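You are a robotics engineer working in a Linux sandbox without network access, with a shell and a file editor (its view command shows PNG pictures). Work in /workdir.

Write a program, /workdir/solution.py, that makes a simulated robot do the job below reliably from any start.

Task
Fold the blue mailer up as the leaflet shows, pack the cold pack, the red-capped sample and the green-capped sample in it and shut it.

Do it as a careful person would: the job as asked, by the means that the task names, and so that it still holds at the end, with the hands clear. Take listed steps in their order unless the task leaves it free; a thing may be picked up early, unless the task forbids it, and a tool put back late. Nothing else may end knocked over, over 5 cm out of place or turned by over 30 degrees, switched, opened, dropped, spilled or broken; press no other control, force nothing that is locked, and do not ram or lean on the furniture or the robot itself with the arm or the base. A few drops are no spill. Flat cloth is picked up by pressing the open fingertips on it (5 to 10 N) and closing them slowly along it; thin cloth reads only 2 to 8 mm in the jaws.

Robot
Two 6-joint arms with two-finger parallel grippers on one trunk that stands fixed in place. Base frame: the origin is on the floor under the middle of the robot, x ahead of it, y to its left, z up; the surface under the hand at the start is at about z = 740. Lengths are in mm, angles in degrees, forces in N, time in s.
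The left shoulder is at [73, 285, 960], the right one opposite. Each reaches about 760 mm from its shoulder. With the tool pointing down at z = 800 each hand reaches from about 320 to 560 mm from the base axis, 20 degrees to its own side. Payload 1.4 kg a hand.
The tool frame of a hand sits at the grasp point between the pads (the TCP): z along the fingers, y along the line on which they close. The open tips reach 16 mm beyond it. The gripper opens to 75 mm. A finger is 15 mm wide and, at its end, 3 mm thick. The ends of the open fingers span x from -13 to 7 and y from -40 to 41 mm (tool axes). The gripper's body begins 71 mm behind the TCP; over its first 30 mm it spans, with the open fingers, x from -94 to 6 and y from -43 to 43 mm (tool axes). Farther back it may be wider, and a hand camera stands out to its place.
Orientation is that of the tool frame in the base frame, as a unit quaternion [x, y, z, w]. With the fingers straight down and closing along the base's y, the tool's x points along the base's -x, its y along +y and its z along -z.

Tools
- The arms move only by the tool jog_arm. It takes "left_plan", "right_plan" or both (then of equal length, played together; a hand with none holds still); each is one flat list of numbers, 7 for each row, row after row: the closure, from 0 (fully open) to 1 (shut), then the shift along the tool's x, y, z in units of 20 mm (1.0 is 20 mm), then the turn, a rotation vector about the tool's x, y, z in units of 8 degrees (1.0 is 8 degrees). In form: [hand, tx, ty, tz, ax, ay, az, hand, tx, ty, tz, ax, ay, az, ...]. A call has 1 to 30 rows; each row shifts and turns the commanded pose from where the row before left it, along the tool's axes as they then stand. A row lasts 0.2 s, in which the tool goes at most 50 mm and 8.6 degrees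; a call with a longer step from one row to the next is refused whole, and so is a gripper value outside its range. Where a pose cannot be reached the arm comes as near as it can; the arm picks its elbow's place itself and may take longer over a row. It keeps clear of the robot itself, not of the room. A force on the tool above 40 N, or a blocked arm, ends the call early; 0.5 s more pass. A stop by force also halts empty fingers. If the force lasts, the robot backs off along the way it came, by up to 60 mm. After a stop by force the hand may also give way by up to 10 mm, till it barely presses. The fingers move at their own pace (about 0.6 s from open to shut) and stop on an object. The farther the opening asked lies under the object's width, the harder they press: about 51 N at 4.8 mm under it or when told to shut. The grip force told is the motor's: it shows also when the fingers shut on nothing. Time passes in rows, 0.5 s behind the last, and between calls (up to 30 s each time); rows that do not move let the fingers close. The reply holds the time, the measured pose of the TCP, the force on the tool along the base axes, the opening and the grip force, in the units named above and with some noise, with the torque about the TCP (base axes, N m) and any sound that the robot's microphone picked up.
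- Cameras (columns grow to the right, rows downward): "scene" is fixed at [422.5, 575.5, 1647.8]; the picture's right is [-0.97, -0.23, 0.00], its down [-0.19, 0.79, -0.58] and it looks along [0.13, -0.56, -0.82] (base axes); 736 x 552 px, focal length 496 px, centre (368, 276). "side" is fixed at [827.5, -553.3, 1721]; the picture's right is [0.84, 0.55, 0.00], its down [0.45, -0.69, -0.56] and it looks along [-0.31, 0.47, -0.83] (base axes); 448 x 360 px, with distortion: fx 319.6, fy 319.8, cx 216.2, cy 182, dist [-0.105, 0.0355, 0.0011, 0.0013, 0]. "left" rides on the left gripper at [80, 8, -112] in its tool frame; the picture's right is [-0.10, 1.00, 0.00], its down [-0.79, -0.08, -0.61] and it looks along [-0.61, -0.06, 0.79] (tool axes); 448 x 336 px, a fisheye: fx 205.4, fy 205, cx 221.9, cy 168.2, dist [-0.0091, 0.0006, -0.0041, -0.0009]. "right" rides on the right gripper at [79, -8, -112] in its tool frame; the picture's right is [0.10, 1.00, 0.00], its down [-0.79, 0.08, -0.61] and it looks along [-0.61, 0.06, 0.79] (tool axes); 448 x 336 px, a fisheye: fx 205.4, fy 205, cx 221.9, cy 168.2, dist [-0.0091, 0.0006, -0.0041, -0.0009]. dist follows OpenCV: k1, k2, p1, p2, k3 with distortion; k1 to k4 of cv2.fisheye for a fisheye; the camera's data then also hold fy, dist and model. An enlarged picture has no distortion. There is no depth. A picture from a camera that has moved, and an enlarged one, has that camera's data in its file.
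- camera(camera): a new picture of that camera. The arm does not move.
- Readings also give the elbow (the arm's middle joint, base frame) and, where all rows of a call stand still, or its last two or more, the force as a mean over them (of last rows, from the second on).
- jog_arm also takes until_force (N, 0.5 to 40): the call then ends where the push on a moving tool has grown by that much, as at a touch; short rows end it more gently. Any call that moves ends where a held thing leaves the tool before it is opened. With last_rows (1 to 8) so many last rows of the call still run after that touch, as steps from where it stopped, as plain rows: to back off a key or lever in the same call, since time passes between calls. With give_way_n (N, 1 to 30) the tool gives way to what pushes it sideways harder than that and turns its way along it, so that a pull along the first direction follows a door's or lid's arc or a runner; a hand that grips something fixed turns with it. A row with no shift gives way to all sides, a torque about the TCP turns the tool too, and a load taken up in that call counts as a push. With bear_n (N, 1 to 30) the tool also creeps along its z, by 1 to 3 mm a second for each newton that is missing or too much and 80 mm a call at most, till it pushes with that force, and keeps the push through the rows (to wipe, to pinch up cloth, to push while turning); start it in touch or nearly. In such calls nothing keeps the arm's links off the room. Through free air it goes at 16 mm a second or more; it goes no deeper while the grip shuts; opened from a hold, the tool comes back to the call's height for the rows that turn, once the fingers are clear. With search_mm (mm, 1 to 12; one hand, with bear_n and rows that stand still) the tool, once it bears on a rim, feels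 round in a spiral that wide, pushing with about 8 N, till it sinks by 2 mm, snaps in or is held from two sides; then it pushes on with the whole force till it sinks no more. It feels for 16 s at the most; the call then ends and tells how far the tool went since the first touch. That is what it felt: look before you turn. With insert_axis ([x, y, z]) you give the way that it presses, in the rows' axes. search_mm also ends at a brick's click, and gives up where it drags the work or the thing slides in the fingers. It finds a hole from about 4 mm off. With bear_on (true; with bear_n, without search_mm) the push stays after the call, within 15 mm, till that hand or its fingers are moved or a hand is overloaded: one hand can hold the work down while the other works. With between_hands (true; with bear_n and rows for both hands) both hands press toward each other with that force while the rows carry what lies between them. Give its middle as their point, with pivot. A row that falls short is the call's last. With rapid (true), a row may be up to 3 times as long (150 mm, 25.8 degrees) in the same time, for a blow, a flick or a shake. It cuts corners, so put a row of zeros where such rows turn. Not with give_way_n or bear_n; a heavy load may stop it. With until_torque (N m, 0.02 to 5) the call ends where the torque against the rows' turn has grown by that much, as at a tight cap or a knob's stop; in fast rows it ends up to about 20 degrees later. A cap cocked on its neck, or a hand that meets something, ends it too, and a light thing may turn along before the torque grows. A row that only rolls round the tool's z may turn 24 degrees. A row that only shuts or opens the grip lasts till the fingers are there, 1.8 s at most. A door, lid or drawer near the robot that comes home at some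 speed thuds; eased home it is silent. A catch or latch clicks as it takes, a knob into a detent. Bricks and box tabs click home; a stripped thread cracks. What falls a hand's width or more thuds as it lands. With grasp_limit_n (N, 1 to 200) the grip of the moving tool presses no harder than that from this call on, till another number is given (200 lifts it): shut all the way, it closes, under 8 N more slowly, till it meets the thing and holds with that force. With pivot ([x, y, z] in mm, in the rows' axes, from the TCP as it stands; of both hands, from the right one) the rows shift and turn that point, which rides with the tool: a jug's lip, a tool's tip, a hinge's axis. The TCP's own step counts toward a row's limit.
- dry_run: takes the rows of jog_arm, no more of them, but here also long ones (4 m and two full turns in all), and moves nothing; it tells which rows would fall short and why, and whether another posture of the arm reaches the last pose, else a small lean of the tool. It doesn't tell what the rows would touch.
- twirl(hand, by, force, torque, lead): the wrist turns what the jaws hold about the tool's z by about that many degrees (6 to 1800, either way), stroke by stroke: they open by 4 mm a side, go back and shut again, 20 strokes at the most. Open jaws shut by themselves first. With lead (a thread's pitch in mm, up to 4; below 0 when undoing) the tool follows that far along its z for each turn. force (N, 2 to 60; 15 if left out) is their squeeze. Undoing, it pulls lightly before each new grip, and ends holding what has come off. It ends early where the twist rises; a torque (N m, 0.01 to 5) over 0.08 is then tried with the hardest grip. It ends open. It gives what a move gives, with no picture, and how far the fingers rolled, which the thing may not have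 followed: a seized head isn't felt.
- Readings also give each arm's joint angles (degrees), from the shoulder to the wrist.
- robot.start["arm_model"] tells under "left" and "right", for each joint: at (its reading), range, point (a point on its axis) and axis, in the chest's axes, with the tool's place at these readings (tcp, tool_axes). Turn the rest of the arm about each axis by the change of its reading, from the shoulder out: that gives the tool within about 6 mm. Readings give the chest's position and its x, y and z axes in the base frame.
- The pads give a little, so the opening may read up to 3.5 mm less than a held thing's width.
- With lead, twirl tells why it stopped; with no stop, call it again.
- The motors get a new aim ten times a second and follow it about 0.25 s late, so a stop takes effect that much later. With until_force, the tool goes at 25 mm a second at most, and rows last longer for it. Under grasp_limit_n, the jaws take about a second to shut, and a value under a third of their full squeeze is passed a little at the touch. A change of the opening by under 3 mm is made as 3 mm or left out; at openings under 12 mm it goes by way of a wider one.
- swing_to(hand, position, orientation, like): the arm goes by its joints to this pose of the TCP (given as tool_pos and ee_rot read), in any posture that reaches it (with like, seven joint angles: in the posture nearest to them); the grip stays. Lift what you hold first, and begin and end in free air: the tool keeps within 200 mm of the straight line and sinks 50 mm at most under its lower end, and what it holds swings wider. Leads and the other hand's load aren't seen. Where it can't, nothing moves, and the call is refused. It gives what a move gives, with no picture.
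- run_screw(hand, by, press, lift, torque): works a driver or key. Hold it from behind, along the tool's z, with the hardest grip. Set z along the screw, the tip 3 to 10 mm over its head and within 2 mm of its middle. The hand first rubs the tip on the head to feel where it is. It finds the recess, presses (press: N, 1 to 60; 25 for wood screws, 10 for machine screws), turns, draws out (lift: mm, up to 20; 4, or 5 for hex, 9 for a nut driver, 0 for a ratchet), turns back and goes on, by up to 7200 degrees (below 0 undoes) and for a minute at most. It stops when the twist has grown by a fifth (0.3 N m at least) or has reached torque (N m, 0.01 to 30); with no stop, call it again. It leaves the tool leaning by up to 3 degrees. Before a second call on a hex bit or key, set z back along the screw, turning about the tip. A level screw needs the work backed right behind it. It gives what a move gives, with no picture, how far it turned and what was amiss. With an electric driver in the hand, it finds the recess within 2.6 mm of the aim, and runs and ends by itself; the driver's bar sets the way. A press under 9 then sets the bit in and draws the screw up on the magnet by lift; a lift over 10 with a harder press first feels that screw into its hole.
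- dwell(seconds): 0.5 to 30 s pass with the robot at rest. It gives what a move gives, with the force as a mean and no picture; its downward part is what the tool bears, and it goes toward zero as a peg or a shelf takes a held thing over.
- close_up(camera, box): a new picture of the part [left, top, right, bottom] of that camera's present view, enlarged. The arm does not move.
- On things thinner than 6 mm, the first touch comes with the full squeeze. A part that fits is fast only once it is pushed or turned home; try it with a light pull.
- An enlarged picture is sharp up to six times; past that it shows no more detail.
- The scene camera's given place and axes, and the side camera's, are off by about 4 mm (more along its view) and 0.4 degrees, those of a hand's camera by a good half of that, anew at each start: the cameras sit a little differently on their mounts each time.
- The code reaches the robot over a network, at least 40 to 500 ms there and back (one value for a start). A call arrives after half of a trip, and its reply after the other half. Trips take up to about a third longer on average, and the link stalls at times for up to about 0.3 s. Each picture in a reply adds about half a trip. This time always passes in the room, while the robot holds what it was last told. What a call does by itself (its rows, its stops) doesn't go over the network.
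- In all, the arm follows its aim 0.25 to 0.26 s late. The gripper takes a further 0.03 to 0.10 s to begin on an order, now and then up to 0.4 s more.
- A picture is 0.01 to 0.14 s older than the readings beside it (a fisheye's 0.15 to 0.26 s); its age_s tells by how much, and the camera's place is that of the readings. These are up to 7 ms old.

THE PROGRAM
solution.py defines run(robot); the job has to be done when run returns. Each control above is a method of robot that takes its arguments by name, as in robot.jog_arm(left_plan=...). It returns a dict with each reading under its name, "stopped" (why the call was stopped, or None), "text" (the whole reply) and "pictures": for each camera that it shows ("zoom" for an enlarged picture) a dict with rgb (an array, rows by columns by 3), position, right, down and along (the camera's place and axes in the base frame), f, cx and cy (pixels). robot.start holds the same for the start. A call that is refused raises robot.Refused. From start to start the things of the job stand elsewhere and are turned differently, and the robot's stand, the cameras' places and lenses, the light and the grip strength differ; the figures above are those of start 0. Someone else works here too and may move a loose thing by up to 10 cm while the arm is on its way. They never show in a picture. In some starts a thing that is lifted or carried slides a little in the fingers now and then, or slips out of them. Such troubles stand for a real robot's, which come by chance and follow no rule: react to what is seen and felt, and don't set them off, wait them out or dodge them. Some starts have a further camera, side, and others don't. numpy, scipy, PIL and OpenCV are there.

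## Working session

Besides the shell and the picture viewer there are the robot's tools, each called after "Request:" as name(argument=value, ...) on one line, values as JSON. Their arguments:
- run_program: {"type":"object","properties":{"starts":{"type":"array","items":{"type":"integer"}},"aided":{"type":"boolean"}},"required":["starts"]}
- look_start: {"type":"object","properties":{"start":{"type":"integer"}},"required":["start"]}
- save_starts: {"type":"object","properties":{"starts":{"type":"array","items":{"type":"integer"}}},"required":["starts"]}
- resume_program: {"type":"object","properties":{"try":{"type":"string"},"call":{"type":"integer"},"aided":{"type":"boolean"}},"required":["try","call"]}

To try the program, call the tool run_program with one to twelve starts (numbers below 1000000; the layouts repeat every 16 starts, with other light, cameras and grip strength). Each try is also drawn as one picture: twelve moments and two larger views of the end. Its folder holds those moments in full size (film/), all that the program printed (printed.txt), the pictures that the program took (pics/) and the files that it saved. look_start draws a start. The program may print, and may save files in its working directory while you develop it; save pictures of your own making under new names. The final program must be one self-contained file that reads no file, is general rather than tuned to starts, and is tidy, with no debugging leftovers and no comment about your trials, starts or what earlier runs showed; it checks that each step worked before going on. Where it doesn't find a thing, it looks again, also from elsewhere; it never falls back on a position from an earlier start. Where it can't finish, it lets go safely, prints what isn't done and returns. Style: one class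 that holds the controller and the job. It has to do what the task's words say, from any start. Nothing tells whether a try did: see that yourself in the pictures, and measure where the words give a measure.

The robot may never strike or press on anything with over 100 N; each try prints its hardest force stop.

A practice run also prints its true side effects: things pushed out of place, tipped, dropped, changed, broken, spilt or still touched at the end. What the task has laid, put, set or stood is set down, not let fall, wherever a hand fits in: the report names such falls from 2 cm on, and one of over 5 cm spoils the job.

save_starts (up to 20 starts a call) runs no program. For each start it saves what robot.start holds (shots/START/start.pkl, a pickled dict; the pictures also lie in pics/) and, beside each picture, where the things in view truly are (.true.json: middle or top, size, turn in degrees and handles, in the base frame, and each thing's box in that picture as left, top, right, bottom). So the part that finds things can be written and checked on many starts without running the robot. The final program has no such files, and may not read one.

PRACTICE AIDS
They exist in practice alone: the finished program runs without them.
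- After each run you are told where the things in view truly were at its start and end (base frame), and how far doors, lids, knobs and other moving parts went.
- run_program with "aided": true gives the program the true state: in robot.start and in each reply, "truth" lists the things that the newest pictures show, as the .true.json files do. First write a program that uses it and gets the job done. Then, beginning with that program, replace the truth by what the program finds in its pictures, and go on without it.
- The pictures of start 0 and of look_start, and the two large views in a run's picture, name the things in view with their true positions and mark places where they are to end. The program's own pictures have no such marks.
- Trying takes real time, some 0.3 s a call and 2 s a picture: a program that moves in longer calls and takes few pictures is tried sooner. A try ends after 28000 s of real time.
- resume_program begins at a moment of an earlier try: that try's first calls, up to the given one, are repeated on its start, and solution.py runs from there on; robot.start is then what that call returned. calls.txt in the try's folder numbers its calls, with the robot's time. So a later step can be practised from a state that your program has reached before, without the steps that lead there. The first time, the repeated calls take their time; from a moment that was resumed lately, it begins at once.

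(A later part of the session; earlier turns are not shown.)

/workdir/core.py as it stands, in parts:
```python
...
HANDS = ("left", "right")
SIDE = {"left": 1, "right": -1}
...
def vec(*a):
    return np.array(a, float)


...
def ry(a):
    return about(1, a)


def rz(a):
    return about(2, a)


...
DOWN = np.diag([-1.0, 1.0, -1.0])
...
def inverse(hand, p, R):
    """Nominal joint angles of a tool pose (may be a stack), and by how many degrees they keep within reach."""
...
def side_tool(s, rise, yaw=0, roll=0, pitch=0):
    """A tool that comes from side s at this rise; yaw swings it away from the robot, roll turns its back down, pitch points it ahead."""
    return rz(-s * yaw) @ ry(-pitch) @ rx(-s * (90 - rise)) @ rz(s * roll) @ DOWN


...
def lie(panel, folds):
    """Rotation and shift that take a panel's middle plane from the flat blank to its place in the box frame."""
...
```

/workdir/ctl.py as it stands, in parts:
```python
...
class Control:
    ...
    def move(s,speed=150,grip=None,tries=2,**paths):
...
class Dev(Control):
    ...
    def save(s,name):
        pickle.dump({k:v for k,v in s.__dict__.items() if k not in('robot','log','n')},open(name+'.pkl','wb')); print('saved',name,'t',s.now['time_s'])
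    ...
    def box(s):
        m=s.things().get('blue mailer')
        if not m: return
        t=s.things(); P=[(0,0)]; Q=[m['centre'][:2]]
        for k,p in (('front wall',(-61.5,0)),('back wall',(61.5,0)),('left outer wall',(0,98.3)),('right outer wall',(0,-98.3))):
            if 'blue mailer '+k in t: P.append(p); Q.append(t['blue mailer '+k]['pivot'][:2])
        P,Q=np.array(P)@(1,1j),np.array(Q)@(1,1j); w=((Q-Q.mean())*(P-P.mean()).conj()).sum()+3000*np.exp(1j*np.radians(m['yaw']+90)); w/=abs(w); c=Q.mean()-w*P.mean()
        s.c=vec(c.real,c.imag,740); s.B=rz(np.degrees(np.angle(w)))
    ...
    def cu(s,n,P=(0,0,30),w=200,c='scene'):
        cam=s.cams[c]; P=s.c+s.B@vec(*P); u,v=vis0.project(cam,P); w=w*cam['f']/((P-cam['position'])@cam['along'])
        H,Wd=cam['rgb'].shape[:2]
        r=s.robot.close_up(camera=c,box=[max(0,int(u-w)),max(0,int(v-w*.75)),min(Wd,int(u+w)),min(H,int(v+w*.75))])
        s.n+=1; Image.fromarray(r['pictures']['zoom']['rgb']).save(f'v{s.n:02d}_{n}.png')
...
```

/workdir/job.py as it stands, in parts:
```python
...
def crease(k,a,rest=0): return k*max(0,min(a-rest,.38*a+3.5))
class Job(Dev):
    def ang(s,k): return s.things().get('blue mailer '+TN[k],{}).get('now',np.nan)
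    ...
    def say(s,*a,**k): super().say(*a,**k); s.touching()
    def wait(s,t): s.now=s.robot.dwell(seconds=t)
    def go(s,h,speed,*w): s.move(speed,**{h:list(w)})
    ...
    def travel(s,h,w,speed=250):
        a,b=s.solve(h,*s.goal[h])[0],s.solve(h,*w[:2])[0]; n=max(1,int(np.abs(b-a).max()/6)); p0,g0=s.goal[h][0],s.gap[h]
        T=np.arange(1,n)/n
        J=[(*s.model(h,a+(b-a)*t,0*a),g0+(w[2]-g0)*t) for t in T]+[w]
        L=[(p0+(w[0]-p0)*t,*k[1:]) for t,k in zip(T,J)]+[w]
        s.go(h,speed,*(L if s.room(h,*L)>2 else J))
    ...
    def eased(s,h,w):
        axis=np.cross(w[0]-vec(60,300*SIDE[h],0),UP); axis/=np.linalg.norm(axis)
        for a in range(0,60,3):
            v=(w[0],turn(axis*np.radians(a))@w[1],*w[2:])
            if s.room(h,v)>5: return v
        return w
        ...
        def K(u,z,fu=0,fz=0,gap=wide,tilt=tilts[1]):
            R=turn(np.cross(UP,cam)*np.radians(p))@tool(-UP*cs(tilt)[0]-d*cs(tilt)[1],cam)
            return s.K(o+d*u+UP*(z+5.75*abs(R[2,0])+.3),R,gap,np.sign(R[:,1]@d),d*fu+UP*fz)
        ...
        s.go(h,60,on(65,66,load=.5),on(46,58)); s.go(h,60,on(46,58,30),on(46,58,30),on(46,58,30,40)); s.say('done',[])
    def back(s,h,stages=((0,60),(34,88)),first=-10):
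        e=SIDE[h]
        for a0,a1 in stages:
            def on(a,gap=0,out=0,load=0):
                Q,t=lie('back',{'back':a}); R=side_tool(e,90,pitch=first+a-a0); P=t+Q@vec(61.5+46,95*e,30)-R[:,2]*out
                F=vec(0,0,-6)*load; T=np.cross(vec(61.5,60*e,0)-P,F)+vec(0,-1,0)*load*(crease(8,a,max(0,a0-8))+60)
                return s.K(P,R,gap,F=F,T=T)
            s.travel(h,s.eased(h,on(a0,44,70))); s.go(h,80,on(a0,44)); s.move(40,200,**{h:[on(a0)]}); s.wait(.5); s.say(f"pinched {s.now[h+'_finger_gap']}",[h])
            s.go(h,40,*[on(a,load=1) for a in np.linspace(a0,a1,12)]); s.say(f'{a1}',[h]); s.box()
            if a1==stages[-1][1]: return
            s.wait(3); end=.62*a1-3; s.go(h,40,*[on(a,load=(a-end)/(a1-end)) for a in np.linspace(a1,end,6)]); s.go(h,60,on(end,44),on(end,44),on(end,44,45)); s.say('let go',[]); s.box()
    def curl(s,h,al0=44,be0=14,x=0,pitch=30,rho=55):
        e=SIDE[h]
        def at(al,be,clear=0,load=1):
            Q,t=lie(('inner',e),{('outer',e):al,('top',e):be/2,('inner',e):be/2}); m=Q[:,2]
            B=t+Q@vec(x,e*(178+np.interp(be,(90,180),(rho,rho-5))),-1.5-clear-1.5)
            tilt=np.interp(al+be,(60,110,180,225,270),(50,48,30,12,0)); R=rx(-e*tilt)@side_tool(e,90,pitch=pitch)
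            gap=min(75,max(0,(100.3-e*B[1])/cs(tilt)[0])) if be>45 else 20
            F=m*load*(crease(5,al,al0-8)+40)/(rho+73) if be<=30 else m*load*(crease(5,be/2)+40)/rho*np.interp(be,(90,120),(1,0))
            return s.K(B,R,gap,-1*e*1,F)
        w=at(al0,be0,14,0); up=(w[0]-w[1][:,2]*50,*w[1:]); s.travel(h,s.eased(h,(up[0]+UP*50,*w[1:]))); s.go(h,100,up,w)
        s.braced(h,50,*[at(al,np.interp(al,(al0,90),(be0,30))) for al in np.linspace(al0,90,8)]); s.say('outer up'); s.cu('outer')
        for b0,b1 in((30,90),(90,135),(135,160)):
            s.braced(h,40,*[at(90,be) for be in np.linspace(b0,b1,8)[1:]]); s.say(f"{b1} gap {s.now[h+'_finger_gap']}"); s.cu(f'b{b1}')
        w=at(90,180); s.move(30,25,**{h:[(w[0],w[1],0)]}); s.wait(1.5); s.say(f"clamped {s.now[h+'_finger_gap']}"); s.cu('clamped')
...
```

```bash
cd /workdir; cat > t3.py <<'E'
from core import *
L=[(435,-135,-4),(337,86,-7),(335,-49,0),(399,-39,0),(438,99,0),(388,-52,-5),(399,61,0),(435,43,-5),(389,47,-3),(387,34,-2),(349,61,0),(389,-4,-3),(349,-89,0),(387,-120,-7),(337,50,4)]
for x,y,yaw in L+[(370,0,0),(350,0,0)]:
    o=[]
    for h in (HANDS if y>0 else HANDS[::-1]):
      e=SIDE[h]; r=[]
      for a,u,v in((0,22,35),(0,46,30),(25,22,40),(40,30,40),(45,52,28),(88,52,28)):
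        Q,t=lie('back',{'back':a}); P=vec(x,y,740)+rz(yaw)@(t+Q@vec(61.5+u,95*e,v))
        ps=np.arange(-30,80,2); R=rz(yaw)@ry(-ps)@DOWN; ok=inverse(h,P-R[...,2]*16,R)[1]>8
        r.append(f'{ps[ok].min():3d}..{ps[ok].max()}' if ok.any() else '  --   ')
      o.append(' '.join(r))
    print(x,y,' | '.join(o))
E
python3 t3.py
```

```text
435 -135  -4..72   0..74  -8..72  -8..72  -4..74 -12..70 |  26..78  30..78  22..78  20..78  26..78  16..78
337 86 -16..66 -12..68 -18..66 -18..66 -14..68 -22..66 | -12..78  -8..78 -14..78 -14..78 -10..78 -18..78
335 -49 -18..70 -14..70 -20..70 -20..70 -16..72 -24..70 | -10..78  -6..78 -14..78 -14..78 -10..78 -18..78
399 -39  -6..74   0..74  -8..74 -10..74  -6..76 -12..72 |   2..78   8..78  -2..78  -4..78   2..78  -8..78
438 99   0..74   4..76  -4..72  -6..72   0..74 -10..72 |  18..78  24..78  14..78  14..78  18..78   8..78
388 -52 -12..72  -8..74 -14..72 -14..74 -10..74 -18..72 |   4..78  10..78   0..78   0..78   4..78  -6..78
399 61  -8..72  -2..74 -10..72 -10..72  -6..74 -14..72 |   4..78  10..78   0..78   0..78   4..78  -6..78
435 43   4..76  10..78   0..76   0..76   4..78  -6..74 |   8..78  12..78   4..78   2..78   8..78  -2..78
389 47  -6..72  -2..74 -10..72 -10..72  -6..74 -14..70 |  -2..78   4..78  -6..78  -6..78  -2..78 -10..78
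387 34  -6..74  -2..74 -10..72 -10..72  -6..74 -14..72 |  -2..78   2..78  -6..78  -8..78  -4..78 -12..78
349 61 -16..70 -12..70 -18..70 -18..70 -14..72 -22..70 |  -6..78  -2..78 -10..78 -10..78  -6..78 -14..78
389 -4  -8..76  -2..76 -10..76 -10..76  -6..78 -14..76 |  -2..76   2..76  -6..76  -6..76  -2..78 -10..74
349 -89 -16..68 -14..68 -20..68 -20..68 -16..70 -24..66 |  -2..78   2..78  -6..78  -8..78  -2..78 -12..78
387 -120 -14..68 -10..70 -16..68 -18..68 -14..70 -20..68 |  14..78  20..78  12..78  10..78  14..78   6..78
337 50 -20..70 -16..70 -22..70 -22..72 -18..72 -26..72 |  -8..76  -2..78 -10..78 -12..78  -8..78 -14..78
370 0  -8..74  -4..76 -12..74 -12..76  -8..76 -16..74 |  -8..74  -4..76 -12..74 -12..76  -8..76 -16..74
350 0 -12..74  -8..74 -14..74 -16..74 -12..76 -18..74 | -12..74  -8..74 -14..74 -16..74 -12..76 -18..74
```

```bash
cd /workdir
python3 - <<'E'
s=open('job.py').read()
a=s.index("    def back(s,h"); b=s.index("    def curl(")
s=s[:a]+'''    def back(s,h,first=6,span=52):
        e=SIDE[h]; a0=0
        while True:
            a1=min(88,a0+span); last=a1==88; u,v=(52,28) if last else (40,32)
            def on(a,gap=0,out=0,load=0):
                Q,t=lie('back',{'back':a}); R=side_tool(e,90,pitch=first+a-a0); P=t+Q@vec(61.5+u,95*e,v)-R[:,2]*out
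                F=vec(0,0,-6)*load; T=np.cross(vec(61.5,60*e,0)-P,F)+vec(0,-1,0)*load*(crease(8,a,max(0,a0-8))+60)
                return s.K(P,R,gap,F=F,T=T)
            s.travel(h,s.eased(h,on(a0,44,60))); s.go(h,80,on(a0,44)); s.move(40,200,**{h:[on(a0)]}); s.wait(.5); s.say(f"pinched {s.now[h+'_finger_gap']}",[h])
            s.go(h,40,*[on(a,load=1) for a in np.linspace(a0,a1,12)]); s.say(f'{a1}',[h])
            if last:
                a=88
                for i in range(2):
                    a+=88-s.ang('back'); s.go(h,40,on(a,load=1)); s.say(f'{a}',[h])
                s.box(); return
            s.wait(3); end=.62*a1-3; s.go(h,40,*[on(a,load=(a-end)/(a1-end)) for a in np.linspace(a1,end,6)]); s.go(h,60,on(end,44),on(end,44),on(end,44,30)); s.say('let go',[]); s.box(); a0=s.ang('back')
'''+s[b:]
open('job.py','w').write(s)
E
cat > solution.py <<'E'
import sys; sys.path.insert(0,'/workdir')
from job import *
def run(robot):
    s=Job(robot,load='/workdir/runs/056_start6/d.pkl'); K=s.K
    try:
        s.back('left'); s.cu('back'); s.save('e')
    except Trouble as e: print(e)
E
```

```text
(no output)
```

Request:
resume_program(try="056_start6", call=172, aided=true)

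```text
start 6: the program ran to its end; ended at 4369 s after 1617 calls; force stops 0; side effects: none; picture: runs/057_start6/film.png
truly, at the start (base frame, mm): blue mailer middle [399.0, 61.0, 741.0], turned -90.0 degrees; cold pack middle [406.0, 515.0, 748.0], turned 102.0 degrees; blue mailer inside top [403.0, 61.0, 743.0], turned -90.0 degrees; red-capped sample middle [334.0, -288.0, 748.0], turned -31.0 degrees; green-capped sample middle [502.0, -273.0, 748.0], turned -165.0 degrees; blue mailer left front ear middle [302.0, 184.0, 741.0], turned to -0.0 degrees (shut 90.0, open 0.0); blue mailer right front ear middle [302.0, -62.0, 741.0], turned to -0.0 degrees (shut 90.0, open 0.0); blue mailer front wall middle [301.0, 61.0, 741.0], turned to 0.0 degrees (shut 90.0, open 0.0); blue mailer left outer wall middle [399.0, 196.0, 741.0], turned to 0.0 degrees (shut 90.0, open 0.0); blue mailer left wall top middle [399.0, 236.0, 741.0], turned to 0.0 degrees (shut 90.0, open 0.0); blue mailer right outer wall middle [399.0, -74.0, 741.0], turned to 0.0 degrees (shut 90.0, open 0.0); blue mailer right wall top middle [399.0, -114.0, 741.0], turned to 0.0 degrees (shut 90.0, open 0.0); blue mailer left inner wall middle [399.0, 275.0, 741.0], turned to 0.0 degrees (shut 90.0, open 0.0); blue mailer right inner wall middle [399.0, -153.0, 741.0], turned to 0.0 degrees (shut 90.0, open 0.0); blue mailer left back ear middle [496.0, 184.0, 741.0], turned to 0.0 degrees (shut 90.0, open 0.0); blue mailer back wall middle [497.0, 61.0, 741.0], turned to -0.0 degrees (shut 90.0, open 0.0)
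truly, at the end (base frame, mm): blue mailer middle [492.0, 379.0, 767.0], turned -70.0 degrees; cold pack middle [403.0, 521.0, 748.0], turned 104.0 degrees; blue mailer inside top [496.0, 380.0, 767.0], turned -70.0 degrees; red-capped sample middle [334.0, -288.0, 748.0], turned -31.0 degrees; green-capped sample middle [502.0, -273.0, 748.0], turned -165.0 degrees; blue mailer left back ear middle [546.0, 499.0, 769.0], turned to 89.8 degrees (shut 90.0, open 0.0); blue mailer left inner wall middle [464.0, 558.0, 842.0], turned to 2.5 degrees (shut 90.0, open 0.0); blue mailer left wall top middle [459.0, 532.0, 813.0], turned to 12.8 degrees (shut 90.0, open 0.0); blue mailer left outer wall middle [459.0, 501.0, 789.0], turned to 40.5 degrees (shut 90.0, open 0.0); blue mailer left front ear middle [441.0, 464.0, 818.0], turned to 84.2 degrees (shut 90.0, open 0.0); blue mailer back wall middle [579.0, 410.0, 741.0], turned to 24.4 degrees (shut 90.0, open 0.0); blue mailer left lid wing middle [631.0, 550.0, 742.0], turned to 0.6 degrees (shut 90.0, open 0.0); blue mailer front wall middle [449.0, 363.0, 827.0], turned to 81.9 degrees (shut 90.0, open 0.0); blue mailer lid middle [670.0, 443.0, 742.0], turned to 0.0 degrees (shut 90.0, open 0.0); blue mailer right back ear middle [610.0, 320.0, 769.0], turned to 89.7 degrees (shut 90.0, open 0.0); blue mailer right front ear middle [507.0, 281.0, 818.0], turned to 85.7 degrees (shut 90.0, open 0.0)
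truly, parts that move: blue mailer left front ear turns from 90 (shut) to 0 (open) degrees: -0 at the start, -0 to 88.2 on the way, 84.2 at the end; blue mailer right front ear turns from 90 (shut) to 0 (open) degrees: -0 at the start, -0 to 89 on the way, 85.7 at the end; blue mailer front wall turns from 90 (shut) to 0 (open) degrees: 0 at the start, 0 to 85 on the way, 81.9 at the end; blue mailer left outer wall turns from 90 (shut) to 0 (open) degrees: 0 at the start, 0 to 80.9 on the way, 40.5 at the end; blue mailer left wall top turns from 90 (shut) to 0 (open) degrees: 0 at the start, 0 to 35.1 on the way, 12.8 at the end; blue mailer right outer wall turns from 90 (shut) to 0 (open) degrees: 0 at the start, 0 to 82 on the way, 41.5 at the end; blue mailer right wall top turns from 90 (shut) to 0 (open) degrees: 0 at the start, 0 to 20.6 on the way, 4.7 at the end; blue mailer left inner wall turns from 90 (shut) to 0 (open) degrees: 0 at the start, -6 to 33.8 on the way, 2.5 at the end
left hand out of reach -11 [539.6 497.1 787.2] [ 22.6  80.5 -76.8  79.3  -0.1   2.4]
```

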